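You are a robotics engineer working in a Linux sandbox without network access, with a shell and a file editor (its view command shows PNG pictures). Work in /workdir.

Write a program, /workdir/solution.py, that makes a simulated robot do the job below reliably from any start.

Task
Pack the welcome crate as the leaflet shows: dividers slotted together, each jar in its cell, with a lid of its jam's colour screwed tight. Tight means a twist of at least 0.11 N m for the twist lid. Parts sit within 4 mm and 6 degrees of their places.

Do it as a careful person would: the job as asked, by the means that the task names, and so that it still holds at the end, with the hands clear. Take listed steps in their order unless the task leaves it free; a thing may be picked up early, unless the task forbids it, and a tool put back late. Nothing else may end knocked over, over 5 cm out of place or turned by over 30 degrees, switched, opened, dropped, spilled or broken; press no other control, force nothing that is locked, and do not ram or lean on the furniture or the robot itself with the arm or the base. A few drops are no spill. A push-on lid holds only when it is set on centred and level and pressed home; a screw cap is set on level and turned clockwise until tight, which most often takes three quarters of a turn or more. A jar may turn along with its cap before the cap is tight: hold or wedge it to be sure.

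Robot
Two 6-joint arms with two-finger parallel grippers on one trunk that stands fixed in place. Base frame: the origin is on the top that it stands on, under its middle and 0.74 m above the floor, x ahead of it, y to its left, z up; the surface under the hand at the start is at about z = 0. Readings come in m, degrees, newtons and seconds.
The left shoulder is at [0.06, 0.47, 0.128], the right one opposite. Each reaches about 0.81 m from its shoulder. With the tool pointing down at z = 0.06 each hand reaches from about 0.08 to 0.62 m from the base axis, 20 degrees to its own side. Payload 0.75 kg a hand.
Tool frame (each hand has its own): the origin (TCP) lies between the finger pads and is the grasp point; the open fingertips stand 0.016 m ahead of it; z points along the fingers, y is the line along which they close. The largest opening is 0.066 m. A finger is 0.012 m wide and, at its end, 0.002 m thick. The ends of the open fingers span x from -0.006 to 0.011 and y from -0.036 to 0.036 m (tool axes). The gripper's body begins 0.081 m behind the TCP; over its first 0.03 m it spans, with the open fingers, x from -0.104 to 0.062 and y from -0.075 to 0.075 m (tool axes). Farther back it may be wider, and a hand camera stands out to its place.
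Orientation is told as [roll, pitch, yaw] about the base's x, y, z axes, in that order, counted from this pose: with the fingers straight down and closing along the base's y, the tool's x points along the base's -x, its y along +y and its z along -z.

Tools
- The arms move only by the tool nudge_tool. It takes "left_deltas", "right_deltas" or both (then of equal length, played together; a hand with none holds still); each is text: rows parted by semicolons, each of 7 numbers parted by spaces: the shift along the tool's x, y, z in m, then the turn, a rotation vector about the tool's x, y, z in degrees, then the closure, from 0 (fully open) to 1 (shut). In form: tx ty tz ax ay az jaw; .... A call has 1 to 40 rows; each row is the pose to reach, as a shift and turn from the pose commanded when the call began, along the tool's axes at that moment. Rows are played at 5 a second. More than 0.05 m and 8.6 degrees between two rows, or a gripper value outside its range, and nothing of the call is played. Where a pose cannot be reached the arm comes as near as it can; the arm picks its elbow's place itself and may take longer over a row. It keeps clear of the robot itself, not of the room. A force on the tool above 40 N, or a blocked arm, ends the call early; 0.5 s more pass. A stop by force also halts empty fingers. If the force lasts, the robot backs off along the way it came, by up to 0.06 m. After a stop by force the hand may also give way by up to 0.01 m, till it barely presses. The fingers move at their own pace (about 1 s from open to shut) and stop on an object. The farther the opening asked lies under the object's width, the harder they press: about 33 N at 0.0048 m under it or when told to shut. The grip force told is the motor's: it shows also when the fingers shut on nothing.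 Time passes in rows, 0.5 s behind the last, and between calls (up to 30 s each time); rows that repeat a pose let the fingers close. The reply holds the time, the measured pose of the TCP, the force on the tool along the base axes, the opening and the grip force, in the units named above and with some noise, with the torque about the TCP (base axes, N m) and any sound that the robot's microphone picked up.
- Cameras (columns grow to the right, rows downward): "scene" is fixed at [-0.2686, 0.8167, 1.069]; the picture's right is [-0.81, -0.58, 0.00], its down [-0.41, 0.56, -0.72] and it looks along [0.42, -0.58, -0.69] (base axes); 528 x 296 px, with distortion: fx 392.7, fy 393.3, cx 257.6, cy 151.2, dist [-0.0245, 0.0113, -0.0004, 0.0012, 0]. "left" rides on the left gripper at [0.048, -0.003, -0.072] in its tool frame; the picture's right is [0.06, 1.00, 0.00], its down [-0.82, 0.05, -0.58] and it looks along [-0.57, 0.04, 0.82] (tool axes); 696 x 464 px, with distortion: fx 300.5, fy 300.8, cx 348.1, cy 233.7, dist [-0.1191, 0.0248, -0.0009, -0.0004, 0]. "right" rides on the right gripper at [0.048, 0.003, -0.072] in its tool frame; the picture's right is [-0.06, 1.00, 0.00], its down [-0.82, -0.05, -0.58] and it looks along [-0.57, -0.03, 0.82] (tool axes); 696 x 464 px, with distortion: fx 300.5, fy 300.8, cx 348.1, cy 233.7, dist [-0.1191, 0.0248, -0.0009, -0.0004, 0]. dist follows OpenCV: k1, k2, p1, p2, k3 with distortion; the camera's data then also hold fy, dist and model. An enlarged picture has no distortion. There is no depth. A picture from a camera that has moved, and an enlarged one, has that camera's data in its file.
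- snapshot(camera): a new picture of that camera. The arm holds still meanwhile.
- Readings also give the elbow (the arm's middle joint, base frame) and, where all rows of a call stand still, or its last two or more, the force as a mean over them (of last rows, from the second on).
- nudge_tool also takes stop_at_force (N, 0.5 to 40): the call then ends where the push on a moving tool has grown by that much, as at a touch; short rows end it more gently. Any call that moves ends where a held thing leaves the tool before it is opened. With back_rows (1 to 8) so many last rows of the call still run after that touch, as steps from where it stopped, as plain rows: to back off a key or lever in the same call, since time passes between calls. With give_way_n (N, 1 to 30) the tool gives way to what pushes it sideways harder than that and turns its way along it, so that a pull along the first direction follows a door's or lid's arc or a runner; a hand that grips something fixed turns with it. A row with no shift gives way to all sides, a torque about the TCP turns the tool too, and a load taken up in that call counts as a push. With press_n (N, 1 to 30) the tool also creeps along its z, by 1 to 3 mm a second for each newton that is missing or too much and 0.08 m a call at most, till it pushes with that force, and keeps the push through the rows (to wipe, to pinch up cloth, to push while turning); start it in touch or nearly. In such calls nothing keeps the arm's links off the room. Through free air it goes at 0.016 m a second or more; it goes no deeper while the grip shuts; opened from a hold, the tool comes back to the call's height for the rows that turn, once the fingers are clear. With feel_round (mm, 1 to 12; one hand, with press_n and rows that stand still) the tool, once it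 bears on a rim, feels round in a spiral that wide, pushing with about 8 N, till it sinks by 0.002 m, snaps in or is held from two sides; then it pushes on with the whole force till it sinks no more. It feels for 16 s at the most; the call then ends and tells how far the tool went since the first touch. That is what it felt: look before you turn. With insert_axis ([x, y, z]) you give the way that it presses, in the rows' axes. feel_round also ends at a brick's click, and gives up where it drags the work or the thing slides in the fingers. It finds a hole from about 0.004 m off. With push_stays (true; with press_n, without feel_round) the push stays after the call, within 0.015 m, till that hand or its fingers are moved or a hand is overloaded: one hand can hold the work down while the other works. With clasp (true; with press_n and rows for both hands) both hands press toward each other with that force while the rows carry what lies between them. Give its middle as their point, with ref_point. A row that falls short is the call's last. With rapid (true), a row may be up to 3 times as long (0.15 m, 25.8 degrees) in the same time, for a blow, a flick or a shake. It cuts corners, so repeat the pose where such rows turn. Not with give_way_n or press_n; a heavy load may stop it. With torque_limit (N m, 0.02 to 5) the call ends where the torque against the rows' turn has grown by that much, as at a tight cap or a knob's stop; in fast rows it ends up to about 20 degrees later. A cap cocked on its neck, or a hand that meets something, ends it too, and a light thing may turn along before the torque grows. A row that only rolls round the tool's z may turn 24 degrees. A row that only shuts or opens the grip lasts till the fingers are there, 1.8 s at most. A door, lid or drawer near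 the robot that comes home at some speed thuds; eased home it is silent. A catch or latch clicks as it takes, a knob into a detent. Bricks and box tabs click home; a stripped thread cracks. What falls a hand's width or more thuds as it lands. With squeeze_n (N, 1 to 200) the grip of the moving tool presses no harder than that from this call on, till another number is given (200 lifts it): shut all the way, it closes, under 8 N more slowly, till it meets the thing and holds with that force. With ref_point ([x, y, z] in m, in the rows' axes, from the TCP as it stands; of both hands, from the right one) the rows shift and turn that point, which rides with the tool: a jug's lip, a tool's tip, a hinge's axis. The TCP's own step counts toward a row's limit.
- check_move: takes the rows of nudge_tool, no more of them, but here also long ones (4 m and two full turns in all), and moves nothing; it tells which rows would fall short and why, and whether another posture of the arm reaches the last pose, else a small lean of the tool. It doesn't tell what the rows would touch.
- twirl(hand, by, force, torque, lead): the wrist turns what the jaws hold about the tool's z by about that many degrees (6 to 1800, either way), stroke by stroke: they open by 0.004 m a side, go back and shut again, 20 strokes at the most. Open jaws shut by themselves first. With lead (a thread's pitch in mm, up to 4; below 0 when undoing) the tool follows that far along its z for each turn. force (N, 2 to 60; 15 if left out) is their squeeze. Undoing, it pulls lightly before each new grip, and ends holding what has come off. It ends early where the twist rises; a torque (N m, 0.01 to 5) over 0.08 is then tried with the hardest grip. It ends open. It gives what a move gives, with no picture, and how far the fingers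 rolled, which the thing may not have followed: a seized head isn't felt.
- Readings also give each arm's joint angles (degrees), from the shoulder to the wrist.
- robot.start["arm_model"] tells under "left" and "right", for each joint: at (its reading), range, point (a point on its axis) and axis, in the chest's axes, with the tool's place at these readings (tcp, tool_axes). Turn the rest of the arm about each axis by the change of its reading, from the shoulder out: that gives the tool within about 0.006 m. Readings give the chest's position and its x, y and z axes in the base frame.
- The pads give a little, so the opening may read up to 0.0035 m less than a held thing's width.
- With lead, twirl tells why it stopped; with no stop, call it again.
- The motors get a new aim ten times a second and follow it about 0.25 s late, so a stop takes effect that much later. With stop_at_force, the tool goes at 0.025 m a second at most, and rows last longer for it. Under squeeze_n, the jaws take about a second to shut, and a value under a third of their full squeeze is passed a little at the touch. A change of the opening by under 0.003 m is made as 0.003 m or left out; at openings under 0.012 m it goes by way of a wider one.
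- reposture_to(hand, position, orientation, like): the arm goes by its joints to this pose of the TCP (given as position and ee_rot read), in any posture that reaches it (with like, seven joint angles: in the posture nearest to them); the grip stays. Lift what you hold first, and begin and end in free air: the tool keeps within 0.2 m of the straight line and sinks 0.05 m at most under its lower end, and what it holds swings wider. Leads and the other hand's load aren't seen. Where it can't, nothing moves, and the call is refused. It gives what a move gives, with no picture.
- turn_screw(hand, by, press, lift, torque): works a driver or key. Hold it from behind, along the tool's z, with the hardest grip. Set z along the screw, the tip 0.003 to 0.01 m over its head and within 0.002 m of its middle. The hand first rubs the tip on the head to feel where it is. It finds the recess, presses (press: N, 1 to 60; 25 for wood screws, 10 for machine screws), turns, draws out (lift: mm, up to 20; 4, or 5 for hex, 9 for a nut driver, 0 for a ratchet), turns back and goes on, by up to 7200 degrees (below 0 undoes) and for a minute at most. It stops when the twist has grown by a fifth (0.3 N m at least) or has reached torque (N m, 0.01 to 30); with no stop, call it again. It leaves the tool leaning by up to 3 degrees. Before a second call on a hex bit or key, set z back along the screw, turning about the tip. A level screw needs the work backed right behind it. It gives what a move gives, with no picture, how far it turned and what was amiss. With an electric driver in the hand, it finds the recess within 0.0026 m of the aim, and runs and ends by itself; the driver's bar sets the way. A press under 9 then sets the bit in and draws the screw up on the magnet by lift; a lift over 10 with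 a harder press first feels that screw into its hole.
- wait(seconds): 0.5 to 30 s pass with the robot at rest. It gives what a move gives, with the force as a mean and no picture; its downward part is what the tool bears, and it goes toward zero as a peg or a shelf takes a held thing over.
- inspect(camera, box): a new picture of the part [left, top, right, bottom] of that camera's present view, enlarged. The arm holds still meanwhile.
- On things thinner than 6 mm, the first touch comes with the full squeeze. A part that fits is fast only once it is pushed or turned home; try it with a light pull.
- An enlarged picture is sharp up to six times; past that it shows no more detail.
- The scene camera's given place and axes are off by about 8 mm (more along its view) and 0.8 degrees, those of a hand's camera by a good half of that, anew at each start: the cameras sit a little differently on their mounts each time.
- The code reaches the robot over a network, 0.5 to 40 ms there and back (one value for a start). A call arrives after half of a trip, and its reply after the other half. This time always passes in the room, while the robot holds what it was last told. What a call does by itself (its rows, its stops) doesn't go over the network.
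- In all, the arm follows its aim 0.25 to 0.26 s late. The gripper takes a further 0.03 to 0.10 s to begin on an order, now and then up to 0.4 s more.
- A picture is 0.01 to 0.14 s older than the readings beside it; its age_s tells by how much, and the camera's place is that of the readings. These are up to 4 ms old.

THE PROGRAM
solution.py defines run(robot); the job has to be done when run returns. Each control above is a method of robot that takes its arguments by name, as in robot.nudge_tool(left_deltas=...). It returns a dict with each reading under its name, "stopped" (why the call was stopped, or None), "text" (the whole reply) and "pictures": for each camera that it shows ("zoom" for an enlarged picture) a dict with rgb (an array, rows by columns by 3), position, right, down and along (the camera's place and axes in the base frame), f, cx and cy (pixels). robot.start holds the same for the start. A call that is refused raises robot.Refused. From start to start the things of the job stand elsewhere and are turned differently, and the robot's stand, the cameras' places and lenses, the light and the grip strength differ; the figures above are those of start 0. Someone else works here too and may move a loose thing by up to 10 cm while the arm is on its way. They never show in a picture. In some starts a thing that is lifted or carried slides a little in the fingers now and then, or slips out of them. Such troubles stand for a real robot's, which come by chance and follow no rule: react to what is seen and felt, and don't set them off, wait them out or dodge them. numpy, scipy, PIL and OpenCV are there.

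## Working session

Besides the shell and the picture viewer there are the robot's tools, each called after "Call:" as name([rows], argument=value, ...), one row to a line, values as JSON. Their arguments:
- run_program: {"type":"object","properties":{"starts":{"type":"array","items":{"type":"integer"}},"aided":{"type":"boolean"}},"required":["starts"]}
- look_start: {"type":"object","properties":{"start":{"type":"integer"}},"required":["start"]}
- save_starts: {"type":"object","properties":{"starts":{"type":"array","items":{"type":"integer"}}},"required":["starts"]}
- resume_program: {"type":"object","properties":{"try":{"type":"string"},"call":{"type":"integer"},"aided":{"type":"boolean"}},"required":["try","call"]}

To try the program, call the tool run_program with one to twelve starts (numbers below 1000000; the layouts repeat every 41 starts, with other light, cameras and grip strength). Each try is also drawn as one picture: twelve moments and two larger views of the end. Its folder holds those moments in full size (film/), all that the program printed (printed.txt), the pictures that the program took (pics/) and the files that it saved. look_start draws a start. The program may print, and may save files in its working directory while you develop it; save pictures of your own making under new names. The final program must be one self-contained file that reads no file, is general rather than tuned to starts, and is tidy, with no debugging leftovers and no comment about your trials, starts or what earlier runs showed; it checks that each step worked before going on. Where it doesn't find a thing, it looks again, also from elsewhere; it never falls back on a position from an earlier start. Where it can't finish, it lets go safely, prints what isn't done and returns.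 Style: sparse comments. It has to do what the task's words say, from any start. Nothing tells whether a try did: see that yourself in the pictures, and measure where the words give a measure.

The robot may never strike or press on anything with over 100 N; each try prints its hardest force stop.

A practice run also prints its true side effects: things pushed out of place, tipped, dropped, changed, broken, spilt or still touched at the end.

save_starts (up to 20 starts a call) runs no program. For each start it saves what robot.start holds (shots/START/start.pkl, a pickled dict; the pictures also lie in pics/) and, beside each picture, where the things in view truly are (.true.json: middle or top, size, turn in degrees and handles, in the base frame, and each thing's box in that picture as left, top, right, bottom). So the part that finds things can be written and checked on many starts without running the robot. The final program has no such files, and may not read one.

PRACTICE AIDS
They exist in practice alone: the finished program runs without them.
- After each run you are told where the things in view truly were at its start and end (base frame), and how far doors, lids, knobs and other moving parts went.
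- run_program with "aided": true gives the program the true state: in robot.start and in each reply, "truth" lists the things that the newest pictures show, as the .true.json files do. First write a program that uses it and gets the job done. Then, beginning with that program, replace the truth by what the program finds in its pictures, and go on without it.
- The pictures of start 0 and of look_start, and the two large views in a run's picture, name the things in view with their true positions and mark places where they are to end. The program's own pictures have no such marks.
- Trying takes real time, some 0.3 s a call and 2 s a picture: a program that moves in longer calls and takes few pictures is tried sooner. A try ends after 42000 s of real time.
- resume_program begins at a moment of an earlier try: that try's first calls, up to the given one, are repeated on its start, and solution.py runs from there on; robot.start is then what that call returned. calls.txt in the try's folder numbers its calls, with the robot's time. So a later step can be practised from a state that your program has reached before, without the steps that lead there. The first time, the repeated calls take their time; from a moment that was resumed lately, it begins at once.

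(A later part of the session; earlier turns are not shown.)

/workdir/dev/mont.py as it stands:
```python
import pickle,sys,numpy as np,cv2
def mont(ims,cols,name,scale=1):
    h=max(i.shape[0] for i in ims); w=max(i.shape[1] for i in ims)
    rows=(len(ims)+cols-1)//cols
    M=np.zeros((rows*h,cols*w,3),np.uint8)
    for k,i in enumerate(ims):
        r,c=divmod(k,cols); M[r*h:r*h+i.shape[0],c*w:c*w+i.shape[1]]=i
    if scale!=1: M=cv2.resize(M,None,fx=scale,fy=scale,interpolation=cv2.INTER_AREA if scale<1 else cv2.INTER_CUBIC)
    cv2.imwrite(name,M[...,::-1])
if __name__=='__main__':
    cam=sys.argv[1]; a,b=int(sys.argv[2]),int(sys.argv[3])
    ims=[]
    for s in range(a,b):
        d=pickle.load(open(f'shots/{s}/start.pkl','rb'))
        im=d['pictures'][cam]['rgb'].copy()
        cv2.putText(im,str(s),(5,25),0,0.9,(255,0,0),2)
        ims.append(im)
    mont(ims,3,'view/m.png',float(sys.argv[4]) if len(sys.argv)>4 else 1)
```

```bash
cd /workdir && cat src/40_finding.py src/50_world.py src/55_room.py
```

```text
# ---------------------------------------------------------------- finding things

STANDING = np.array([10 * MM, 10 * MM, 6 * MM, 2 * DEG, 2 * DEG, 6 * DEG])
NEARBY = np.array([8 * MM, 8 * MM, 1 * MM, 0.2 * DEG, 0.2 * DEG, 4 * DEG])
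SIGHTING_FLOOR = np.array([.25 * MM] * 3 + [.12 * DEG] * 3 + [0.4])
PIXEL_NOISE = 0.7


class Sighting:
    """A shape fitted to the edges of one picture, starting from a guess with some spread."""

    def __init__(self, view, shape, guess, spread, reach, start=None, clear=None):
        self.shape, self.arm, self.q = shape, view.arm, view.q
        self.pose = guess if start is None else start
        self.seen, self.agrees, self.doubt = 0.0, 0.0, spread
        scale = view.focal[0] / norm(guess[:3, 3] - view.eye)
        reach = max(reach * scale, 3)
        mask = view.open if clear is None else view.open & clear
        for reach in [*np.geomspace(reach, 2.5, int(np.log2(reach)) + 1), 2.5]:
            if not self.find_edges(view, reach, mask):
                self.agrees = 0.0
                return
            for _ in range(3):
                J, miss = self.misses(view)
                weight = 1 / (1 + (miss / max(0.6, reach / 4)) ** 2) / PIXEL_NOISE ** 2
                pull = difference(self.pose, guess) / spread ** 2
                normal = J.T @ (J * weight[:, None]) + np.diag(spread ** -2.0)
                self.pose = nudged(self.pose, -np.linalg.solve(normal, J.T @ (weight * miss) + pull))
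        J, miss = self.misses(view)
        self.agrees = np.sum(np.abs(miss) < max(1.0, 0.5 * MM * scale)) / self.tried
        self.doubt = np.sqrt(np.diag(np.linalg.inv(normal)))
        self.relative = inverse(view.camera) @ self.pose
        R = np.linalg.qr(np.c_[J, np.ones(len(J)), miss] * np.sqrt(weight)[:, None], "r")[:7]
        noise = np.linalg.cholesky(np.eye(7) + R[:, :7] * SIGHTING_FLOOR ** 2 @ R[:, :7].T)
        R = np.linalg.solve(noise, R)
        self.gain, self.rest = R[:, :6], R[:, 7]

    def find_edges(self, view, reach, mask):
        points, along, out = self.shape.sharp_outline(apply(inverse(self.pose), view.eye))
        if len(points) < 10:
            return False
        at, ahead, outside = (view.pixels(apply(self.pose, points + d * 1e-4)) for d in (0, along, out))
        tangent = unit(ahead - at)
        normal = tangent[:, ::-1] * [-1, 1]
        normal *= np.sign((normal * (outside - at)).sum(1))[:, None]
        steps = np.arange(-reach - 1, reach + 1.01, 0.5)
        lines = at[:, None] + normal[:, None] * steps[:, None]
        visible = view.at(mask, lines) > 0
        profile = sum(view.contrast(self.shape.edge, lines + tangent[:, None] * d) for d in (-1.2, 0, 1.2)) / 3
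        fall = (profile[:, :-4] - profile[:, 4:]) * (visible[:, :-4] & visible[:, 4:])
        steps = steps[2:-2]
        best = np.clip((fall * (1 - 0.4 * (steps / reach) ** 2)).argmax(1), 1, len(steps) - 2)
        rows = np.arange(len(at))
        a, b, c = (fall[rows, best + k] for k in (-1, 0, 1))
        offset = steps[best] + 0.25 * np.clip((c - a) / np.maximum(2 * b - a - c, 1e-6), -2, 2)
        shown = visible[rows, best] & visible[rows, best + 4] & visible[:, len(steps) // 2 + 2]
        self.tried, self.seen = shown.sum(), shown.mean()
        if self.tried < 10:
            return False
        good = shown & (b > max(4, 0.25 * np.median(b[shown])))
        self.points, self.normal = points[good], normal[good]
        self.edges = (at + normal * offset[:, None])[good]
        return good.sum() >= 10

    def misses(self, view):
        """How far the outline lies outside the edges found, and how that follows the pose."""
        points = apply(self.pose, self.points)
        at = view.pixels(points + np.r_[[np.zeros(3)], np.eye(3) * 1e-5][:, None])
        miss = ((at - self.edges) * self.normal).sum(-1)
        slope = (miss[1:] - miss[0]).T / 1e-5
        return np.c_[slope, np.cross(points - self.pose[:3, 3], slope)], miss[0]

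    def covers(self, view, point):
        eye, point = apply(inverse(self.pose), [view.eye, point])
        return np.isfinite(through_box(eye, point, self.shape.low, self.shape.high))


def match(view, shape, centre, radius, yaws):
    """The best place of a standing shape near centre, by the colours on both sides of its outline."""
    inner, outer = int(shape.size / shape.grain), int((shape.size + radius) / shape.grain)
    y, x = np.mgrid[-outer:outer + 1, -outer:outer + 1] * shape.grain
    pixels = view.pixels(np.stack([x + centre[0], y + centre[1], 0 * x + shape.level], -1))
    shown = view.at(view.open, pixels) > 0
    maps = [np.where(shown, view.likeness(name, pixels), 0.3).astype(np.float32)
            for name in (shape.filling or shape.look, shape.ground)]
    best = 0.0, flat(*centre[:2])
    for yaw in yaws:
        eye = apply(inverse(flat(*centre[:2], yaw)), view.eye)
        points, _, out = shape.outline(eye)
        if len(points) < 10:
            continue
        on, off = (level_with(eye, p, shape.level) @ rz(yaw).T for p in (points, points + out * MM))
        score = 1
        for image, depths in zip(maps, (-np.array(shape.inward), np.array(shape.outward))):
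            spots = (on + (off - on) * depths[:, None, None]).reshape(-1, 3) / shape.grain
            spots = np.clip(np.round(spots).astype(int) + inner, 0, 2 * inner)
            kernel = np.zeros((2 * inner + 1,) * 2, np.float32)
            np.add.at(kernel, (spots[:, 1], spots[:, 0]), 1 / len(spots))
            score = score * cv2.matchTemplate(image, kernel, cv2.TM_CCORR)
        _, top, _, spot = cv2.minMaxLoc(score)
        if top > best[0]:
            best = top, flat(*(centre[:2] + (np.array(spot) - outer + inner) * shape.grain), yaw)
    return best


def in_range(view, point, farthest=0.52, steepest=58 * DEG):
    d = view.eye - point
    return (norm(d) < farthest) & (d[..., 2] > norm(d) * np.cos(steepest))


def round_patches(view, shape):
    """The middles of patches that have a round thing's colour and about its size."""
    depth = cv2.distanceTransform((view.likeness(shape.look) > 0.5) * view.open, cv2.DIST_L2, 5)
    rows, columns = np.nonzero((depth > 4) & (depth >= cv2.dilate(depth, np.ones((15, 15)))))
    found = []
    if len(rows):
        for point, radius in zip(view.on_plane(np.c_[columns, rows], shape.level), depth[rows, columns]):
            radius *= (point - view.eye) @ view.camera[:3, 2] / view.focal[0]
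            if 6 * MM < radius < 36 * MM and in_range(view, point) and all(norm(point - p) > 12 * MM for p in found):
                found.append(point)
    return found


def large_patches(view, shape):
    mask = cv2.morphologyEx((view.likeness(shape.look) > 0.5) * view.open, cv2.MORPH_CLOSE, np.ones((21, 21)))
    _, _, stats, middles = cv2.connectedComponentsWithStats(mask)
    found = []
    for area, point in zip(stats[1:, 4], view.on_plane(middles, shape.level)[1:]):
        area = area * ((point - view.eye) @ view.camera[:3, 2] / view.focal[0]) ** 2
        if area > (shape.size / 5) ** 2 and in_range(view, point, 0.58, 62 * DEG):
            found.append(point)
    return found


def on_table(view, T, radius):
    around = apply(flat(*T[:2, 3]), ring(radius, 0)[0])
    shown = view.shows(around)
    return shown.sum() > 8 and view.likeness("table", view.pixels(around))[shown].mean() > 0.3


def sight(view, shape, known=()):
    """Every thing of this shape that the picture shows on the table, besides the known sightings."""
    found = []
    for point in large_patches(view, shape) if shape.period else round_patches(view, shape):
        if any(s.covers(view, point) for s in known):
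            continue
        if shape.period:
            score, T = match(view, shape, point, 0.075, np.arange(0, shape.period, 7.5 * DEG))
            if score > 0.3:
                score, T = match(view, shape, T[:2, 3], 0.02, yaw_of(T) + np.arange(-6, 7, 2) * DEG)
        else:
            score, T = match(view, shape, point, 0.012, [0])
        if score < shape.least or not on_table(view, T, shape.size * 0.9 if shape.period else 0.045):
            continue
        sighting = Sighting(view, shape, T, STANDING, 3 * shape.grain)
        sighting.score = score
        if sighting.agrees > shape.agreement and sighting.seen > 0.5 and shape.confirmed(view, sighting.pose):
            found.append(sighting)
    found.sort(key=lambda s: -s.score * s.agrees)
    return [s for k, s in enumerate(found) if all(apart(s.pose, t.pose) > 0.04 for t in found[:k])]


def sight_all(view, shapes):
    found = []
    for shape in shapes:
        found += sight(view, shape, found)
    return found


# ---------------------------------------------------------------- the table's things

class Thing:
    """Something that stands on the table, with the sightings of it at this place."""

    def __init__(self, shape, T):
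        self.shape, self.pose, self.sightings = shape, flat(*T[:2, 3], yaw_of(T)), []
        self.kind, self.colour = shape.kind, shape.colour
        self.anchor, self.missed = None, 0

    @property
    def place(self):
        return self.pose[:3, 3]

    def like(self, T):
        """A sighted pose, set level and turned to this thing's side of its symmetry."""
        return flat(*T[:2, 3], yaw_of(self.pose) - self.miss(T)[5])

    def miss(self, T):
        """The twist from a sighted pose to this thing's, as far as its symmetry lets one tell."""
        extra = yaw_of(T) - yaw_of(self.pose)
        extra -= wrap(extra, self.shape.period) if self.shape.period else 0
        return difference(self.pose @ flat(0, 0, extra), T)


class World:
    """Keeps the things' places and the arms' calibrations in agreement with all sightings."""

    def __init__(self, arms):
        self.arms, self.things, self.former, self.fingers = arms, [], [], []
        self.slopes = {}

    def of(self, kind, colour=None):
        return [t for t in self.things if t.kind == kind and colour in (None, t.colour)]

    def add(self, sighting, gate):
        near = [t for t in self.of(sighting.shape.kind, sighting.shape.colour)
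                if norm(t.miss(sighting.pose) * [1, 1, 0, 0, 0, 0.1]) < gate]
        if not near:
            before = [t for t in self.former if t.shape is sighting.shape and t.shape.period]
            near = [Thing(sighting.shape, before[-1].like(sighting.pose) if before else sighting.pose)]
            self.things += near
        thing = min(near, key=lambda t: apart(t.pose, sighting.pose))
        thing.sightings.append(sighting)
        return thing

    def drop_doubles(self):
        """There is one crate and one rack: keep the ones that were seen best."""
        for kind in ("crate", "rack"):
            for thing in sorted(self.of(kind), key=lambda t: -sum(s.agrees ** 4 for s in t.sightings))[1:]:
                self.things.remove(thing)

    def retire(self, thing):
        """The thing has left its place; what was seen of it still calibrates the arms."""
        self.things.remove(thing)
        self.former.append(thing)

    def move(self, thing, T):
        self.former.append(copy(thing))
        thing.pose, thing.anchor, thing.sightings = T, T, []

    def adjust(self, rounds=2):
        things = [t for t in self.things + self.former if t.sightings]
        size = len(CALIBRATION_SPREAD)
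        block = {arm: np.arange(size) + k * size for k, arm in enumerate(self.arms)}
        slopes = self.slopes
        for number in range(rounds):
            prior = np.r_[np.tile(CALIBRATION_SPREAD, len(self.arms)), np.ones(3 * len(things))] ** -2.0
            normal = np.diag(prior)
            pull = prior * np.r_[np.concatenate([a.calibration for a in self.arms]), np.zeros(3 * len(things))]
            softness = 4.0 * 3 ** (rounds - 1 - number)

            def include(sighting, miss, J, columns):
                rest = sighting.gain @ miss + sighting.rest
                sighting.error = norm(rest)
                weight = 1 / (1 + rest @ rest / softness ** 2)
                J = sighting.gain @ J
                normal[np.ix_(columns, columns)] += weight * J.T @ J
                pull[columns] += weight * J.T @ rest

            def carried(slope, lever):
                return -np.r_[slope[:3] + np.cross(slope[3:].T, lever).T, slope[3:]]

            cameras = {}
            for k, thing in enumerate(things):
                own = len(self.arms) * size + 3 * k + np.arange(3)
                if thing.anchor is not None:
                    weight = NEARBY[[0, 1, 5]] ** -2
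                    normal[own, own] += weight
                    pull[own] += weight * thing.miss(thing.anchor)[[0, 1, 5]]
                for s in thing.sightings:
                    key = s.arm, s.q.tobytes()
                    if key not in cameras:
                        cameras[key] = s.arm.camera_at(s.q)
                    if key not in slopes:
                        slopes[key] = s.arm.camera_slope(s.q)
                    T = cameras[key] @ s.relative
                    J = np.c_[carried(slopes[key], T[:3, 3] - cameras[key][:3, 3]),
                              np.eye(6)[:, [0, 1, 5]] * [1, 1, thing.shape.period > 0]]
                    include(s, thing.miss(T), J, np.r_[block[s.arm], own])
            for s in self.fingers:
                camera = s.arm.camera_on_hand()
                T = camera @ s.relative
                include(s, difference(np.eye(4), T), carried(np.eye(6), T[:3, 3] - camera[:3, 3]),
                        block[s.arm][MOUNT])
            step = -np.linalg.solve(normal, pull)
            for arm in self.arms:
                arm.calibration = arm.calibration + step[block[arm]]
            for thing, (x, y, yaw) in zip(things, step[len(self.arms) * size:].reshape(-1, 3)):
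                thing.pose = nudged(thing.pose, np.array([x, y, 0, 0, 0, yaw]))

    def see_fingers(self, arm, views):
        """Place the camera on the hand by the fingers, which stay dark in all pictures."""
        view = View(dict(views[0].picture, rgb=np.max([v.rgb for v in views], 0)))
        view.arm, view.q, view.camera = arm, None, arm.camera_on_hand()
        spread = np.array([5 * MM] * 3 + [0.5 * DEG] * 3)
        tries = [Sighting(view, Fingers(), np.eye(4), spread, 5 * MM, start=pose(np.array([x, y, 0]) * MM))
                 for x, y in product((-6, 0, 6), repeat=2)]
        best = max(tries, key=lambda s: s.agrees)
        if best.agrees > 0.7:
            self.fingers.append(best)
        return best.agrees > 0.7


# ---------------------------------------------------------------- free space

CELL = 5 * MM
GRID = np.stack([*np.mgrid[-0.2:0.95:CELL, -0.8:0.8:CELL], np.zeros((230, 320))], -1)
LEAFLET_HALF, LEAFLET_HEIGHT, LEAFLET_SLOPE = np.array([0.097, 0.21]), 0.265, 26 * DEG
WELL_SEEN = 0.48, 50 * DEG
POLE_RADIUS, PLATE_RADIUS, BASE_RADIUS = 0.05, 0.1, 0.06


def hand_points(opening):
    """Points that cover the fingers, the camera and the body, in the tool frame."""
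    sections = finger_sections(opening)
    sections = np.concatenate([sections, (sections[:, 1:] + sections[:, :-1]) / 2], 1)
    middles = (sections[:, :, :2] + sections[:, :, 2:]) / 2
    blocks = (((26, -24, -95), (70, 24, -58)), ((-104, -32, -135), (62, 32, -83)),
              ((-30, -75, -125), (30, 75, -81)), ((-45, -45, -230), (45, 45, -135)))
    return np.concatenate([sections.reshape(-1, 3), middles.reshape(-1, 3)] + [
        np.r_[corners(low, high), box_edges(low, high, 25)[0]] * MM for low, high in blocks])


def outside(excess):
    """Signed distance from how far a point lies beyond each pair of faces."""
    return norm(np.maximum(excess, 0)) + np.minimum(excess.max(-1), 0)


def from_cylinder(points, centre, radius, height):
    return outside(np.stack([norm(points[..., :2] - centre[:2]) - radius, points[..., 2] - height], -1))


def from_block(points, T, half, height):
    return outside(np.abs(apply(inverse(T), points)) - np.r_[half, height])


def from_thing(points, thing):
    if thing.kind == "crate":
        gaps = [from_cylinder(points, apply(thing.pose, (*cell, 0)), JAR_RADIUS, FLOOR + JAR_HEIGHT + 4 * MM)
                for cell in thing.shape.jars]
        return np.min(gaps + [from_block(points, thing.pose, CRATE_HALF, CRATE_HEIGHT)], 0)
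    if thing.kind == "rack":
        gaps = [from_block(points, thing.pose @ flat(0, slot * RACK_PITCH), (length / 2, THICK / 2), CRATE_HEIGHT)
                for slot, length in thing.shape.holds.items()]
        return np.min(gaps + [from_block(points, thing.pose, (0.042, 0.057), RACK_TOP)], 0)
    if thing.kind == "tipped jar":
        return from_block(points, thing.pose, thing.shape.high[:2], thing.shape.high[2])
    if thing.kind == "jar":
        return np.minimum(from_cylinder(points, thing.place, JAR_RADIUS, 0.052),
                          from_cylinder(points, thing.place, LID_RADIUS, JAR_HEIGHT + 3 * MM))
    return from_cylinder(points, thing.place, LID_RADIUS, LID_HEIGHT)


def quarter_seen_from(view, spots):
    return (view.eye[0] > spots[..., 0]) + 2 * (view.eye[1] > spots[..., 1])


class Room:
    """Where the table is bare, and how near points come to what stands on it."""

    def __init__(self, world):
        self.world, self.leaflet = world, None
        self.bare, self.coloured = np.zeros((2, *GRID.shape[:2]), np.float32)
        self.unseen = np.ones((*GRID.shape[:2], 4))

    def take_in(self, view):
        """Jam may glare from one side, so a look counts most for the quarter that it came from."""
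        pixels, above = view.pixels(GRID), view.pixels(GRID + EZ * 0.015)
        shown = (view.at(view.clear, pixels) > 0) & in_range(view, GRID, 0.75, 68 * DEG)
        self.bare = np.maximum(self.bare, view.likeness("table", pixels) * shown)
        for look in (kind(jam).look for kind in (Jar, Lid) for jam in JAMS):
            self.coloured = np.maximum(self.coloured, view.likeness(look, above) * shown)
        shown &= in_range(view, GRID, *WELL_SEEN)
        self.unseen[shown] *= 0.6 - 0.4 * np.eye(4)[quarter_seen_from(view, GRID[shown])]

    def forget(self, place, radius, urgency):
        near = norm(GRID[..., :2] - place[:2]) < radius
        self.bare[near], self.coloured[near], self.unseen[near] = 0, 0, urgency

    def vacate(self, place, radius=0.04):
        self.bare[norm(GRID[..., :2] - place[:2]) < radius] = 1

    def worth_a_look(self):
        """For each spot in reach and each quarter, how much reason there is to search it from there."""
        stretch = np.min([norm(GRID - arm.shoulder * [1, 1, 0]) for arm in self.world.arms], 0)
        free = (stretch < 0.77) & (GRID[..., 0] > 0) & (self.gaps(GRID + EZ * 5 * MM) > 0.012)
        promise = cv2.blur(1 - self.bare, (5, 5)) ** 2 * (0.03 + cv2.blur(self.coloured, (5, 5)))
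        return self.unseen * (free * promise)[..., None]

    def find_leaflet(self):
        """The leaflet stands ahead and faces the robot; its foot is a wide notch in the bare table."""
        ahead = (GRID[..., 0] > 0.35) & (np.abs(GRID[..., 1]) < 0.5)
        x, y = np.mgrid[-52:53, -52:53] * CELL
        best = 0.0
        for yaw in np.arange(-30, 31, 1.5) * DEG:
            local = np.stack([x, y], -1) @ rz(yaw)[:2, :2]
            depth = (np.abs(local) - LEAFLET_HALF).max(-1)
            front = (local[..., 0] < 0.02) * 1.0
            inner, outer = (front * (depth * side > 0) * (depth * side < 0.02) for side in (-1, 1))
            score = ahead * (cv2.filter2D(1 - self.bare, -1, inner / inner.sum(), borderType=cv2.BORDER_CONSTANT)
                             * cv2.filter2D(self.bare, -1, outer / outer.sum(), borderType=cv2.BORDER_CONSTANT))
            if score.max() > best:
                best, T = score.max(), flat(*GRID.reshape(-1, 3)[score.argmax(), :2], yaw)
        self.leaflet_score = best  #D
        self.leaflet = T if best > 0.55 else None

    def from_robot(self, points):
        gaps = [from_cylinder(points, np.zeros(2), POLE_RADIUS, 1.0)]
        for arm in self.world.arms:
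            gaps += [from_cylinder(points, arm.shoulder, PLATE_RADIUS, 0.02),
                     from_cylinder(points, arm.shoulder, BASE_RADIUS, 0.17)]
        return np.min(gaps, 0)

    def from_leaflet(self, points):
        if self.leaflet is None:
            return 0.54 + points[..., 2] / 2 - points[..., 0]
        x, y, z = np.moveaxis(apply(inverse(self.leaflet), points), -1, 0)
        face = z * np.sin(LEAFLET_SLOPE) - (x + LEAFLET_HALF[0]) * np.cos(LEAFLET_SLOPE)
        wedge = outside(np.stack([face, np.abs(y) - LEAFLET_HALF[1], z - LEAFLET_HEIGHT], -1))
        return np.minimum(wedge, LEAFLET_HALF[0] + 0.03 - x) - 8 * MM

    def gaps(self, points, ignore=()):
        """Each point's distance from everything but the table, true up to a hand's breadth."""
        low, high = (pick(points.reshape(-1, 3), 0)[:2] for pick in (np.min, np.max))
        near = [t for t in self.world.things if t not in ignore
                and norm(np.clip(t.place[:2], low, high) - t.place[:2]) < t.shape.size + 0.08]
        return np.min([self.from_robot(points), self.from_leaflet(points)]
                      + [from_thing(points, t) for t in near], 0)
```

```bash
cd /workdir && cat src/60_worker.py src/65_plan.py
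```

```text
# ---------------------------------------------------------------- moving and looking

TRAVEL_HEIGHT, OVERVIEW_HEIGHT = 0.175, 0.2
# Postures of the right arm, mirrored for the left: heading, reach, roll, lean, height.
PARK = (10, .28, 0, 0, .26)
SURVEY = ((10, .25, -110, 0, .28), (20, .33, -45, 12, .3), (45, .36, 0, 8, .3), (60, .36, 35, 0, .26),
          (45, .38, 80, 0, .3), (45, .3, 150, 0, .3))
SEARCH = list(product(range(-45, 91, 15), (.24, .36, .48), range(-150, 151, 50), (0, 18), (.25,)))


def posture(arm, heading, reach, roll, lean, height):
    place = arm.shoulder * [1, 1, 0] + rz(arm.side * heading * DEG) @ [reach, 0, height]
    return pose(place, hand_down(arm.side * (heading + roll) * DEG, lean * DEG))


def shows_gone(view, thing):
    spots = apply(thing.pose, ring(0.012, thing.shape.level, 12)[0])
    return view.shows(spots, view.clear).all() and view.likeness("table", view.pixels(spots)).min() > 0.8


class Worker:
    """Moves one hand at a time over the table and keeps track of what its camera sees."""

    def __init__(self, robot):
        self.link = Link(robot)
        self.arms = [Arm(self.link, name) for name in ("left", "right")]
        self.world = World(self.arms)
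        self.room = Room(self.world)
        self.contents, self.stock = Crate(), Rack({1: LONG, 0: SHORT, -1: SHORT})
        self.parked = set()
        self.sample_view = {arm: View(robot.start["pictures"][arm.name], arm) for arm in self.arms}

    @property
    def crate(self):
        return self.only("crate")

    def only(self, kind):
        if not self.world.of(kind):
            raise Trouble(f"the {kind} is not in sight")
        return self.world.of(kind)[0]

    def shapes(self):
        shapes = [self.contents] + [kind(jam) for kind in (Jar, Lid) for jam in JAMS]
        return shapes + [self.stock] * bool(self.stock.holds)

    def gap(self, poses, points, ignore=()):
        return self.room.gaps(np.concatenate([apply(T, points) for T in poses]), ignore).min()

    def route(self, arm, goal):
        """A way to goal: up, across clear of everything, and down."""
        start = arm.hand
        if apart(start, goal) < 0.012 and norm(difference(goal, start)[3:]) < 8 * DEG:
            return line(start, goal)
        up, down = (arm.rising(T, TRAVEL_HEIGHT - T[2, 3]) for T in (start, goal))
        first, last = up[-1], down[-1]
        points = np.r_[hand_points(arm.width), arm.carried]

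        def inner(T):
            place = arm.shoulder * [1, 1, 0] + rz(arm.heading(T[:3, 3])) @ [0.3, 0, 0.22]
            return pose(place, T[:3, :3] if arm.held_width else hand_down(yaw_and_swing(T[:3, :3])[0]))

        needed = min(0.025, self.gap([first, last], points) - 2 * MM)
        for stops in ([first, last], [first, inner(first), last], [first, inner(last), last],
                      [first, inner(first), inner(last), last]):
            across = [arm.within_reach(T) for a, b in zip(stops, stops[1:]) for T in arm.arc(a, b)]
            if min(map(arm.margin, across)) > -DEG and self.gap(across, points) > needed:
                break
        return up + across + down[-2::-1] + [goal]

    def swing(self, arm):
        """The lean that the hand has to keep for its load to stay upright."""
        return turn(yaw_and_swing(arm.hand[:3, :3])[1]) if arm.held_width else np.eye(3)

    def free_arms(self):
        return [arm for arm in self.arms if not arm.held_width]

    def make_way_for(self, arm):
        for other in self.arms:
            if other is not arm:
                self.park(other)

    def travel(self, arm, goal):
        self.make_way_for(arm)
        self.parked.discard(arm)
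        self.go(arm, goal)

    def go(self, arm, goal):
        for _ in range(3):
            if arm.adrift:
                arm.follow(arm.rising(arm.hand, 0.16 - arm.hand[2, 3]))
                arm.resync()
            if arm.follow(self.route(arm, goal)) and norm(difference(goal, arm.hand)[:3]) < 0.012:
                return
            arm.adrift = True
        raise Trouble(f"the {arm.name} arm could not get to {np.round(goal[:3, 3], 2)}")

    def park(self, arm):
        if arm not in self.parked:
            T = posture(arm, *PARK)
            self.go(arm, pose(T[:3, 3], rz(yaw_of(T @ pose(R=DOWN))) @ self.swing(arm) @ DOWN))
            arm.resync()
            self.parked.add(arm)

    def picture(self, arm):
        """A picture taken with the arm at rest."""
        for _ in range(4):
            before = arm.hand
            self.link.call("wait", seconds=0.5)
            if norm(difference(arm.hand, before) * [1, 1, 1, .2, .2, .2]) < 0.5 * MM:
                break
        return View(self.link.call("snapshot", camera=arm.name)["pictures"][arm.name], arm)

    def survey(self):
        views = []
        for arm in self.arms:
            arm.resync()
            self.park(arm)
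        for arm in self.arms:
            for entry in SURVEY:
                self.travel(arm, posture(arm, *entry))
                views.append(self.picture(arm))
            if not self.world.see_fingers(arm, views[-len(SURVEY):]):
                print(f"The {arm.name} camera shows its fingers badly.")
        self.world.adjust()
        for gate, rounds in ((0.065, 5), (0.025, 4)):
            self.world.things, self.world.slopes = [], {}
            for view in views:
                view.refresh()
                for sighting in sight_all(view, self.shapes()):
                    self.world.add(sighting, gate)
            self.world.adjust(rounds)
        self.world.drop_doubles()
        for view in views:
            view.refresh()
            self.room.take_in(view)
        self.room.find_leaflet()
        note("leaflet", self.room.leaflet_score, self.room.leaflet is not None and self.room.leaflet[:2, 3], [a.calibration[TILT] / DEG for a in self.arms])  #D

    def search(self, missing):
        """Look where the table is least known, until nothing is missing."""
        for number in range(24):
            if not missing():
                return
            if number == 12:
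                self.room.forget(np.zeros(2), np.inf, 1)
            worth = cv2.blur(self.room.worth_a_look(), (3, 3))[::3, ::3]
            wanted = worth.max(-1) > worth.max() / 1000
            spots, worth = GRID[::3, ::3][wanted] + EZ * 0.02, worth[wanted]
            options = []
            for arm, entry in product(self.free_arms(), SEARCH) if len(spots) else ():
                T = posture(arm, *entry)
                if arm.margin(T) > 3 * DEG:
                    view = self.sample_view[arm].moved_to(T)
                    shown = view.shows(spots) & in_range(view, spots, *WELL_SEEN)
                    options.append((worth[shown, quarter_seen_from(view, spots[shown])].sum(), arm, T))
            for _, arm, T in sorted(options, key=lambda option: -option[0]):
                if self.gap([T], hand_points(OPEN)) > 0.04:
                    arm.jaw = 0.0
                    self.travel(arm, T)
                    self.notice(self.picture(arm), missing())
                    note("search", arm.name, T[:3, 3], _)  #D
                    break

    def notice(self, view, missing):
        """Take in the things that the picture shows, and forget those that are gone."""
        self.room.take_in(view)
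        shapes = [shape for shape in self.shapes() if not shape.period or shape.kind in missing]
        shapes += [TippedJar(jam) for jam in JAMS if f"{jam} jar" in missing]
        for sighting in sight_all(view, shapes):
            middle = apply(sighting.pose, EZ * sighting.shape.level)
            others = self.world.of("crate") + self.world.of("jar") * isinstance(sighting.shape, TippedJar)
            if (view.shows([middle], view.clear)[0] and self.room.from_leaflet(middle * [1, 1, 0]) > -0.01
                    and all(from_thing(middle * [1, 1, 0], other) > 0 for other in others)):
                self.world.add(sighting, 0.015)
        for thing in self.world.of("jar") + self.world.of("lid"):
            if in_range(view, thing.place, *WELL_SEEN) and shows_gone(view, thing):
                self.lose(thing)
        self.world.drop_doubles()
        self.world.adjust(1)

    def lose(self, thing):
        note("LOST", thing.kind, thing.colour, thing.place)  #D
        self.world.retire(thing)
        self.room.forget(thing.place, 0.15, 30)

    def unhidden(self, view, thing):
        """The part of the picture in which nothing known stands before the thing."""
        mask = view.clear.copy()
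        jars = [t.pose for t in self.world.of("jar") if t is not thing]
        if thing.kind == "crate":
            jars += [thing.pose @ flat(*cell, 0, FLOOR) for cell in self.contents.jars]
        for T in jars if thing.shape.period else ():
            outline = apply(T, np.r_[ring(0.029, 0.04, 16)[0], ring(0.029, 0.07, 16)[0]])
            if ((outline - view.eye) @ view.camera[:3, 2]).min() > 0.02:
                view.fill(mask, outline, 0)
        return mask

    def measure(self, view, thing, guess=None):
        """Where the picture shows a known thing, or None."""
        guess = thing.pose if guess is None else guess
        clear = self.unhidden(view, thing)
        sighting = Sighting(view, thing.shape, guess, NEARBY, 9 * MM, clear=clear)
        if sighting.agrees < thing.shape.agreement:
            note("poor fit", thing.kind, sighting.agrees, sighting.seen)  #D
            others = [t for t in self.world.of(thing.kind) if t is not thing]
            found = [s.pose for s in sight(view, thing.shape) if apart(s.pose, guess) < 0.14
                     and all(apart(s.pose, t.pose) > 0.02 for t in others)]
            if not found:
                return None
            guess = thing.like(min(found, key=lambda T: apart(T, guess)))
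            sighting = Sighting(view, thing.shape, guess, NEARBY, 4 * MM, clear=clear)
            if sighting.agrees < thing.shape.agreement:
                return None
        miss = thing.miss(sighting.pose)
        note("measure", thing.kind, "%.2f %.2f" % (sighting.agrees, sighting.seen), miss[:3] * 1e3, miss[5] / DEG, "doubt", sighting.doubt[[0, 1, 5]] * [1e3, 1e3, 57])  #D
        if norm(miss[:2]) > 5 * MM or abs(miss[5]) > 2 * DEG:
            self.world.move(thing, thing.like(sighting.pose))
        thing.sightings.append(sighting)
        self.world.adjust(1)
        view.refresh()
        return thing.like(view.camera @ sighting.relative)

    def overview_poses(self, arm, thing):
        """Poses that put a whole end or side of the thing at the top of the picture, best first."""
        options = []
        for quarter in range(4):
            yaw = yaw_of(thing.pose) + quarter * np.pi / 2
            R = rz(yaw) @ self.swing(arm) @ DOWN
            edge = thing.place - rz(yaw)[:, 0] * thing.shape.high[quarter % 2] + EZ * thing.shape.level
            spot = edge - R @ [0.042, 0, 0]
            wanted = pose(spot + R[:, 2] * (OVERVIEW_HEIGHT - spot[2]) / R[2, 2], R)
            T = arm.within_reach(wanted)
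            if arm.margin(T) > 0 and self.gap([T], np.r_[hand_points(arm.width), arm.carried]) > 0.02:
                options.append((apart(T, wanted) * 25 + abs(arm.joints_for(T)[5]) / 2 - quarter % 2, T))
        return [T for _, T in sorted(options, key=lambda option: option[0])]

    def overview(self, arm, thing, choice=0):
        """Look at the whole thing from above: the picture and where it shows the thing."""
        for _ in range(2):
            before, poses = thing.pose, self.overview_poses(arm, thing)
            for T in (poses[choice:] + poses[:choice])[:3]:
                self.travel(arm, T)
                view = self.picture(arm)
                found = self.measure(view, thing)
                if found is not None:
                    break
            else:
                self.lose(thing)
                raise Trouble(f"the {thing.kind} is no longer where it was")
            if apart(found, before) < 0.03:
                break
        return view, found


# ---------------------------------------------------------------- choosing grasps and places

CELLS = {jam: [(column * PITCH, side * PITCH / 2) for side in (1, -1)] for column, jam in zip((-1, 0, 1), JAMS)}
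DIVIDER_PLACES = ((LONG, flat(0, 0, 0, FLOOR)), (SHORT, flat(-PITCH / 2, 0, np.pi / 2, FLOOR)),
                  (SHORT, flat(PITCH / 2, 0, np.pi / 2, FLOOR)))
PINCH = 12 * MM
YAWS = np.arange(0, 360, 15) * DEG
PLACING_YAWS = {"divider": (0, np.pi), "tipped jar": YAWS[9:16]}
RELAY_COST, DRAG_COST = 9, 14


class Grasp:
    """A way to take a thing: the arm, and its hand's pose in the thing's frame."""

    def __init__(self, arm, point, yaw, lean, opening, pad=2 * MM, cant=0):
        R = rx(cant * DEG) @ hand_down(yaw, lean * DEG)
        self.arm, self.point, self.lean, self.opening = arm, point, lean, opening
        self.local = pose(point - R @ [pad, 0, PINCH], R)
        self.cost, self.shape, self.cell, self.knocks = abs(lean) / 5, None, None, 0


def in_slot(slot):
    return flat(0, slot * RACK_PITCH, 0, RACK_FLOOR)


def bulk(shape):
    """Points that cover a thing, in its own frame."""
    if shape.period:
        return np.r_[corners(shape.low, shape.high), box_edges(shape.low, shape.high, 0.012)[0]]
    return np.r_[ring(JAR_RADIUS, 0, 16)[0], ring(JAR_RADIUS, shape.high[2], 16)[0]]


def wrist_over(point, height):
    return np.asarray(point) * [1, 1, 0] + EZ * (height + HAND)


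def strain(slack):
    """The cost of working with so little of the arm's reach to spare."""
    return 1000 * (slack < 4 * MM) + 3 * np.clip(1 - slack / 0.04, 0, 1)


class Planner(Worker):
    """Chooses among the ways to take, carry and set down things."""

    def __init__(self, robot):
        super().__init__(robot)
        self.hold, self.tried = None, []

    def rate(self, arm, T, points, ignore, rise):
        """The cost of having the hand at T and rising from there; inf if it cannot."""
        margin = min(arm.margin(T), arm.margin(raised(T, rise)))
        if margin < DEG or apply(T, points)[:, 2].min() < -0.5 * MM:
            return np.inf
        gap = self.gap([T, raised(T, 0.03), backed(T, 0.04)], points, ignore)
        if gap < 1.5 * MM:
            return np.inf
        repeats = sum(apart(T, P) < 0.02 and norm(difference(T, P)[3:]) < 40 * DEG for P in self.tried)
        return (max(12 - gap / MM, 0) + max(2 - margin / (10 * DEG), 0) + abs(arm.joints_for(T)[5]) / 2
                + 4 * repeats)

    def allowed(self, arm, poses):
        """Near the robot's own body, ask it whether the hand may go through these poses."""
        points = np.concatenate([apply(T, hand_points(OPEN)) for T in poses])
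        if self.room.from_robot(points).min() > 0.05:
            return True
        self.make_way_for(arm)
        return arm.may_follow(self.route(arm, poses[0]) + poses)

    def rated(self, grasps, T, thing, rise):
        for grasp in grasps:
            grasp.cost += self.rate(grasp.arm, T @ grasp.local, hand_points(grasp.opening), [thing], rise)
        return sorted((g for g in grasps if np.isfinite(g.cost)), key=lambda g: g.cost)

    def divider_grasps(self, slot):
        """The hand is canted out of the divider's plane only as far as it takes to reach it."""
        rack = self.only("rack")
        for cants in ((0,), (2.5, -2.5), (5, -5)):
            grasps = []
            for arm, yaw, lean, cant in product(self.free_arms(), (0, np.pi), (0, 10, -10, 20, -20), cants):
                offset = 0.048 if self.stock.holds[slot] == LONG else 0.029 if lean else 0.022
                for along in [offset, -offset] + [0] * (self.stock.holds[slot] == LONG):
                    point = np.array([along, 0, 0.019 + abs(lean) * 0.12 * MM])
                    grasps.append(Grasp(arm, point, yaw, lean, 0.026, cant=cant))
                    grasps[-1].cost += abs(along) * 80
            grasps = self.rated(grasps, rack.pose @ in_slot(slot), rack, 0.045)
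            if grasps:
                break
        return grasps

    def round_grasps(self, thing):
        height, pad, leans = (0.0615, 2 * MM, 30) if thing.kind == "jar" else (0.0095, 0.5 * MM, 50)
        grasps = [Grasp(arm, EZ * height, yaw, lean, 0.062, pad)
                  for arm, yaw, lean in product(self.free_arms(), YAWS, range(-leans, leans + 1, 10))]
        return self.rated(grasps, thing.pose, thing, 0.025)

    def tipped_grasp(self, thing):
        """A grasp that leans so far toward a lying jar's mouth that it can be stood up; else a plain one."""
        grasps = [Grasp(arm, EZ * JAR_RADIUS, yaw, side * lean, OPEN)
                  for arm, (yaw, side), lean in product(self.free_arms(), ((0, -1), (np.pi, 1)), (0, 35, 40, 45, 50))]
        for grasp in grasps:
            grasp.cost += 30 * (not grasp.lean) + 4 * (grasp.lean > 0)
        for grasp in self.rated(grasps, thing.pose, thing, 0.03):
            T, upright = thing.pose @ grasp.local, copy(grasp)
            upright.local = inverse(TippedJar.upright) @ grasp.local
            if ((not grasp.lean or self.spare_place(upright, Jar(thing.colour), self.arms, [thing])[0] is not None)
                    and self.allowed(grasp.arm, [backed(T, 0.06), T])):
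                return grasp
        raise Trouble("no hand can get at the tipped jar")

    def packed_grasp(self, seat, way):
        """A grasp of the lid at seat in the crate, closing about along the way that it has to go."""
        grasps = []
        for arm, yaw, lean in product(self.free_arms(), YAWS, (0, 10, -10)):
            grasps.append(Grasp(arm, EZ * 0.0095, yaw, lean, 0.055, 0.5 * MM))
            grasps[-1].cost += 4 * (unit(way) @ rz(yaw)[:2, 0]) ** 2
        for grasp in self.rated(grasps, self.crate.pose @ seat, self.crate, 0.025)[:10]:
            T = self.crate.pose @ seat @ grasp.local
            if self.allowed(grasp.arm, [backed(T, 0.035), T]):
                return grasp
        raise Trouble("no hand can get at the jar")

    def placements(self, grasp, shape, T, ignore, rise):
        """The poses for a held thing at T that its symmetry allows, best first."""
        points = np.r_[hand_points(0.022 if shape.kind == "divider" else 0.054), apply(inverse(grasp.local), bulk(shape))]
        poses = [T @ flat(0, 0, yaw) for yaw in PLACING_YAWS.get(shape.kind, YAWS)]
        costs = [self.rate(grasp.arm, raised(P @ grasp.local, 3 * MM), points, ignore, rise) for P in poses]
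        return [poses[k] for k in np.argsort(costs) if np.isfinite(costs[k])]

    def placement(self, grasp, shape, T, ignore, rise):
        for P in self.placements(grasp, shape, T, ignore, rise)[:6]:
            if self.allowed(grasp.arm, [raised(P @ grasp.local, rise), P @ grasp.local]):
                return P
        raise Trouble(f"the {grasp.arm.name} arm cannot get the {shape.kind} to its place")

    def free_rolls(self, arm, point):
        """The widest range of the wrist's roll that is clear with the hand upright at point."""
        rolls = np.arange(-156, 157, 12) * DEG
        points = hand_points(0.054)
        free = [np.isfinite(self.rate(arm, T, points, self.world.of("crate"), 0.018))
                and self.room.from_robot(apply(T, points)).min() > 0.012
                for T in (rolled_to(arm, point, roll) for roll in rolls)]
        edges = np.flatnonzero(np.diff(np.r_[0, free, 0])).reshape(-1, 2)
        first, last = max(edges, key=lambda edge: edge[1] - edge[0], default=(0, 1))
        return rolls[first], rolls[last - 1]

    def goes_straight(self, grasp, shape, cell):
        """Whether a jar or lid taken this way can be brought to its cell without a new grip."""
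        T = self.crate.pose @ flat(*cell, 0, FLOOR)
        if shape.kind == "jar":
            return abs(grasp.lean) <= 30 and bool(self.placements(grasp, shape, T, [self.crate], 0.05))
        return not grasp.lean and np.diff(self.free_rolls(grasp.arm, T[:3, 3] + EZ * 0.083))[0] > 60 * DEG

    def spare_place(self, grasp, shape, takers, ignore=(), crate_way=()):
        """A roomy spot of bare table for a held thing, from which one of the takers can have it."""
        spots = GRID[::2, ::2][cv2.blur(self.room.bare, (15, 15))[::2, ::2] > 0.7]
        spots = spots[spots[:, 0] > 0.08]
        room = np.min([self.room.gaps(spots + EZ * 0.01, ignore)]
                      + [from_block(spots, T, CRATE_HALF + 0.01, 1) for T in crate_way], 0)
        body = np.minimum(self.room.from_robot(spots + EZ * 0.1), self.room.from_leaflet(spots + EZ * 0.1))
        spare = np.max([arm.slack(wrist_over(spots, shape.high[2] + 0.04)) for arm in takers], 0)
        own = grasp.arm.slack(wrist_over(spots, shape.high[2] + 0.04)) + abs(grasp.lean) * 3 * MM
        cost = (strain(spare) + strain(own) + np.maximum(0.075 - room, 0) * 200 + np.maximum(0.12 - body, 0) * 100
                + norm(spots - self.crate.place) * 5 + 1000 * (room < 0.042))
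        for k in np.argsort(cost)[:40:4]:
            if cost[k] < 1000 and self.placements(grasp, shape, flat(*spots[k, :2]), ignore, 0.025):
                return flat(*spots[k, :2]), cost[k]
        return None, np.inf

    def takers(self, cell):
        wrist = wrist_over(apply(self.crate.pose, (*cell, 0)), 0.105)
        best = max(arm.slack(wrist) for arm in self.arms)
        return [arm for arm in self.arms if arm.slack(wrist) >= min(best, 0.015)]

    def plan_round(self, thing, cell):
        """The best grasp of a jar or lid, and whether it has to be handed on over the table."""
        detours, options = {}, []
        for grasp in self.round_grasps(thing):
            key = grasp.arm, grasp.lean
            if key not in detours:
                detours[key] = 0 if cell is None or self.goes_straight(grasp, thing.shape, cell) else (
                    RELAY_COST + self.spare_place(grasp, thing.shape, self.takers(cell), [thing])[1])
            options.append((grasp.cost + detours[key], grasp, detours[key] > 0))
        for cost, grasp, relay in sorted(options, key=lambda option: option[0])[:30]:
            T = thing.pose @ grasp.local
            if np.isfinite(cost) and self.allowed(grasp.arm, [backed(T, 0.06), T]):
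                return grasp, relay
        raise Trouble(f"no hand can get at the {thing.colour} {thing.kind}")

    def pairing_costs(self, crates, kind, jam):
        """For each way to share out these things to their cells, its cost at each pose of the crate."""
        cells = [cell for cell in CELLS[jam] if cell not in getattr(self.contents, kind + "s")]
        things = (self.world.of(kind, jam) + [None] * 2)[:max(len(cells), len(self.world.of(kind, jam)))]
        lean = 0.05 * (kind == "jar")

        def cost(thing, cell):
            wrists = wrist_over(crates[:, :3] @ (*cell, 0, 1), 0.11 + lean / 2)
            return np.min([strain(arm.slack(wrists) + lean) + RELAY_COST * (
                thing is not None and arm.slack(wrist_over(thing.place, 0.05 + lean)) + lean < 0)
                for arm in self.arms], 0)

        return {pairs: sum((cost(*pair) for pair in pairs), np.zeros(len(crates)))
                for pairs in (tuple(zip(order, cells)) for order in permutations(things))}

    def staging_costs(self, crates):
        """What the rest of the job would cost with the crate at each of these poses."""
        total = 4 * np.clip(np.sin(np.arctan2(crates[:, 1, 0], crates[:, 0, 0])) * 4, 0, 1)
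        for kind, jam in product(("jar", "lid"), JAMS):
            total = total + np.min(list(self.pairing_costs(crates, kind, jam).values()), 0)
        for cell in (cell for cells in CELLS.values() for cell in cells if cell not in self.contents.lids):
            from_pole = norm((crates[:, :2] @ (*cell, 0, 1)))
            total = total + 1000 * (from_pole < 0.14) + np.clip(0.19 - from_pole, 0, 1) * 400
        choices = [[self.hold]] if self.hold and self.hold.shape.kind == "divider" else []
        choices += [self.divider_grasps(slot) for slot in sorted(self.stock.holds, reverse=True)]
        for grasps, (_, place) in zip(choices, DIVIDER_PLACES[len(self.contents.dividers):]):
            wrists = [(g, backed(raised(place @ flat(0, 0, yaw) @ g.local, 0.075), HAND)[:, 3])
                      for g in grasps for yaw in (0, np.pi)]
            if wrists:
                total = total + np.min([g.cost + strain(g.arm.slack(crates[:, :3] @ w)) for g, w in wrists], 0)
        return total

    def wall_grasps(self):
        walls = [((x, np.sign(y) * (CRATE_HALF[1] - WALL / 2)), 0, (x, y)) for x, y in sum(CELLS.values(), [])]
        walls += [((np.sign(x) * (CRATE_HALF[0] - WALL / 2), y), np.pi / 2, (x, y)) for _, _, (x, y) in walls if x]
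        grasps = [Grasp(arm, np.r_[point, 0.028], yaw + flip, lean, 0.03)
                  for arm, (point, yaw, cell), flip, lean in product(self.free_arms(), walls, (0, np.pi), (0, 15, -15))
                  if cell not in self.contents.jars]
        for grasp in grasps:
            grasp.cost += norm(grasp.local[:2, 3]) * 40
        return self.rated(grasps, self.crate.pose, self.crate, 0.03)

    def plan_drag(self):
        """A grasp, a better place to slide the crate to and the things in its way; None to leave it."""
        crate, loose = self.crate, self.world.of("jar") + self.world.of("lid")
        shifts = np.array(list(product(*[np.arange(-0.2, 0.201, 0.01)] * 2, np.arange(-90, 91, 15) * DEG)))
        crates = np.array([flat(*crate.place[:2] + shift[:2], yaw_of(crate.pose) + shift[2]) for shift in shifts])
        blocking = np.zeros((len(loose), len(shifts)), bool)
        for (k, thing), share in product(enumerate(loose), np.linspace(1 / 8, 1, 8)):
            x, y = (thing.place[:2] - crate.place[:2] - share * shifts[:, :2]).T
            yaw = yaw_of(crate.pose) + share * shifts[:, 2]
            local = np.c_[x * np.cos(yaw) + y * np.sin(yaw), y * np.cos(yaw) - x * np.sin(yaw)]
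            blocking[k] |= outside(np.abs(local) - CRATE_HALF) < JAR_RADIUS + 0.006 + 0.012 * share
        costs = self.staging_costs(np.r_[crates, [crate.pose]])
        costs = (costs[:-1] - costs[-1] + DRAG_COST + 40 * norm(shifts[:, :2]) + 3 * np.abs(shifts[:, 2])
                 + DRAG_COST * blocking.sum(0))
        outline = bulk(crate.shape)
        needed = min(0.02, self.gap([crate.pose], outline, [crate] + loose) - 3 * MM)
        grasps = self.wall_grasps()
        for k in np.argsort(costs)[:np.sum(costs < 0)]:
            if self.gap([crates[k]], outline, [crate] + loose) < needed:
                continue
            way = line(crate.pose, crates[k], 0.008)
            if self.gap(way, outline, [crate] + loose) < needed / 2:
                continue
            blockers = [thing for thing, blocks in zip(loose, blocking[:, k]) if blocks]
            for grasp in grasps:
                hands = [T @ grasp.local for T in way]
                if (all(grasp.arm.margin(T) > 2 * DEG for T in [raised(hands[-1], 0.03)] + hands)
                        and self.gap(hands, hand_points(grasp.opening), [crate] + blockers) > 0.01
                        and self.allowed(grasp.arm, [crate.pose @ grasp.local] + hands)):
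                    return grasp, crates[k], blockers
        return None


def rolled_to(arm, point, roll):
    """The upright hand at point, with about this roll of the wrist."""
    return pose(point, hand_down(arm.heading(point) - roll))
```

```bash
cd /workdir && cat dev/lib.py | head -120; cat dev/m7.py; cat dev/r1.py dev/resume.py; ls runs | grep 039
```

```text
import sys,glob,pickle,json
sys.path.insert(0,'/workdir/dev')
for _f in sorted(glob.glob('/workdir/src/*.py')): exec(compile(open(_f).read(),_f,'exec'))
from mont import mont
np.set_printoptions(precision=2,suppress=True,linewidth=170)
class FakeLink:
    def __init__(s,start): s.start=s.last=start
def start(s): return pickle.load(open(f'/workdir/shots/{s}/start.pkl','rb'))
import os
def load(run):
    run=run if os.path.isdir(run) else '/workdir/runs/'+run
    log=pickle.load(open(run+'/log.pkl','rb')); files=sorted(glob.glob(run+'/pics/*.png'),key=lambda f:(int(os.path.basename(f).split('_')[0]),f))
    for c,p in log[0][2]['pictures'].items(): p['rgb']=cv2.imread(run+f'/pics/000_{c}.png')[...,::-1].copy()
    rest=[f for f in files if not os.path.basename(f).startswith('000_')]; k=0
    for n,a,r in log[1:]:
        for c,p in r.get('pictures',{}).items():
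            p['file']=rest[k]; k+=1
    return log
def pic(p):
    if 'rgb' not in p: p=dict(p,rgb=cv2.imread(p['file'])[...,::-1].copy())
    return p
def shots(log):
    """yields (index, camera, picture, readings, truth)"""
    last=log[0][2]
    for i,(n,a,r) in enumerate(log):
        if 'left_position' in r: last=r
        if i and r.get('pictures'): yield i,a.get('camera'),list(r['pictures'].values())[0],last,r.get('truth')
def overlay(im,v,s,col=(255,0,0)):
    P=s.shape.outline(apply(inverse(s.pose),v.eye))[0]
    for q in v.pixels(apply(s.pose,P)): cv2.circle(im,tuple(np.round(q).astype(int)),0,col,-1)
    return im
import zlib,io
def restore(ck,link):
    u=pickle.Unpickler(io.BytesIO(zlib.decompress(open(ck,'rb').read()))); u.persistent_load=lambda k: link if k=='link' else globals()[k]
    w=u.load()
    for a in w.arms:
        if len(a.calibration)<len(CALIBRATION_SPREAD): a.calibration=np.r_[a.calibration,np.zeros(len(CALIBRATION_SPREAD)-len(a.calibration))]; w.world.slopes={}
    return w
def crop(im,c,r,k):
    c=np.round(c).astype(int); p=cv2.copyMakeBorder(im,r,r,r,r,0)[max(c[1],0):c[1]+2*r,max(c[0],0):c[0]+2*r]
    return cv2.resize(p,None,fx=k,fy=k,interpolation=cv2.INTER_CUBIC)
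def zoomed(v,centre,r,k,sets):
    c=np.round(v.pixels(centre)).astype(int); im=crop(v.rgb,c,r,k)
    for P,col in sets:
        if P.shape[1]==3: P=v.pixels(P)
        for q in (P-c+r+.5)*k-.5: cv2.circle(im,tuple(np.round(q).astype(int)),1,col,-1)
    return im
def note(*a): pass
from lib import *
# crops of all pictures that show a true point: run x y z from to
run=sys.argv[1]; P=np.array(list(map(float,sys.argv[2:5]))); a,b=map(int,sys.argv[5:7]); r=int(sys.argv[7]) if len(sys.argv)>7 else 70
log=load(run); L=FakeLink(log[0][2]); cks=sorted(glob.glob(f'/workdir/runs/{run}/ck*.ck'),key=lambda f:int(f.split('ck')[-2][:-1]))
w=restore([c for c in cks if int(c.split('ck')[-2][:-1])<=a][-1],L); ims=[]
for i,c,p,last,tr in shots(log):
    if a<=i<=b and len(ims)<18:
        L.last=last; arm=w.arms[c=='right']; arm.empty(); v=View(pic(p),arm)
        if v.shows([P])[0] and in_range(v,P):
            im=crop(v.rgb,v.pixels(P),r,2); cv2.putText(im,f'{i}',(5,20),0,.6,(255,255,0),2); ims.append(im)
mont(ims,6,'/workdir/view/m.png')
def run(robot):
    packer = restore(robot)
    for _ in range(4):
        name, *step = packer.steps()[0]
        note("=====", name)
        if packer.attempt(name, packer.advance, *step) and "check" in name:
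            break
    note(true_crate()); print(packer.steps()[0][0])
def run(robot):
    packer = restore(robot)
    packer.pack(); packer.finish(); print(packer.steps())
039_start46
039_start502
039_start503
039_start519
039_start523
039_start534
039_start535
039_start552
039_start554
039_start555
039_start558
039_start559
```

```bash
cd /workdir && grep -n "TROUBLE" runs/039_start519/printed.txt | head -20; ls runs/039_start519 | head -40
```

```text
calls.txt
ck113.ck
ck153.ck
ck192.ck
ck2092.ck
ck2150.ck
ck230.ck
ck282.ck
ck320.ck
ck363.ck
ck399.ck
ck441.ck
ck45.ck
ck505.ck
ck566.ck
ck624.ck
ck683.ck
film
film.png
log.pkl
notes.txt
pics
printed.txt
solution.py
```

```bash
cd /workdir && grep -n "TROUBLE" runs/039_start519/notes.txt | head -20; awk '/^ *683 /{f=1} f' runs/039_start519/notes.txt | head -70 | cut -c1-200
```

```text
504:[922] TROUBLE tightening the lid the lid would not go tight
662:[1131] TROUBLE tightening the lid the lid would not go tight
820:[1334] TROUBLE tightening the lid the lid would not go tight
978:[1531] TROUBLE tightening the lid the lid would not go tight
1136:[1729] TROUBLE tightening the lid the lid would not go tight
1294:[1929] TROUBLE tightening the lid the lid would not go tight
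```

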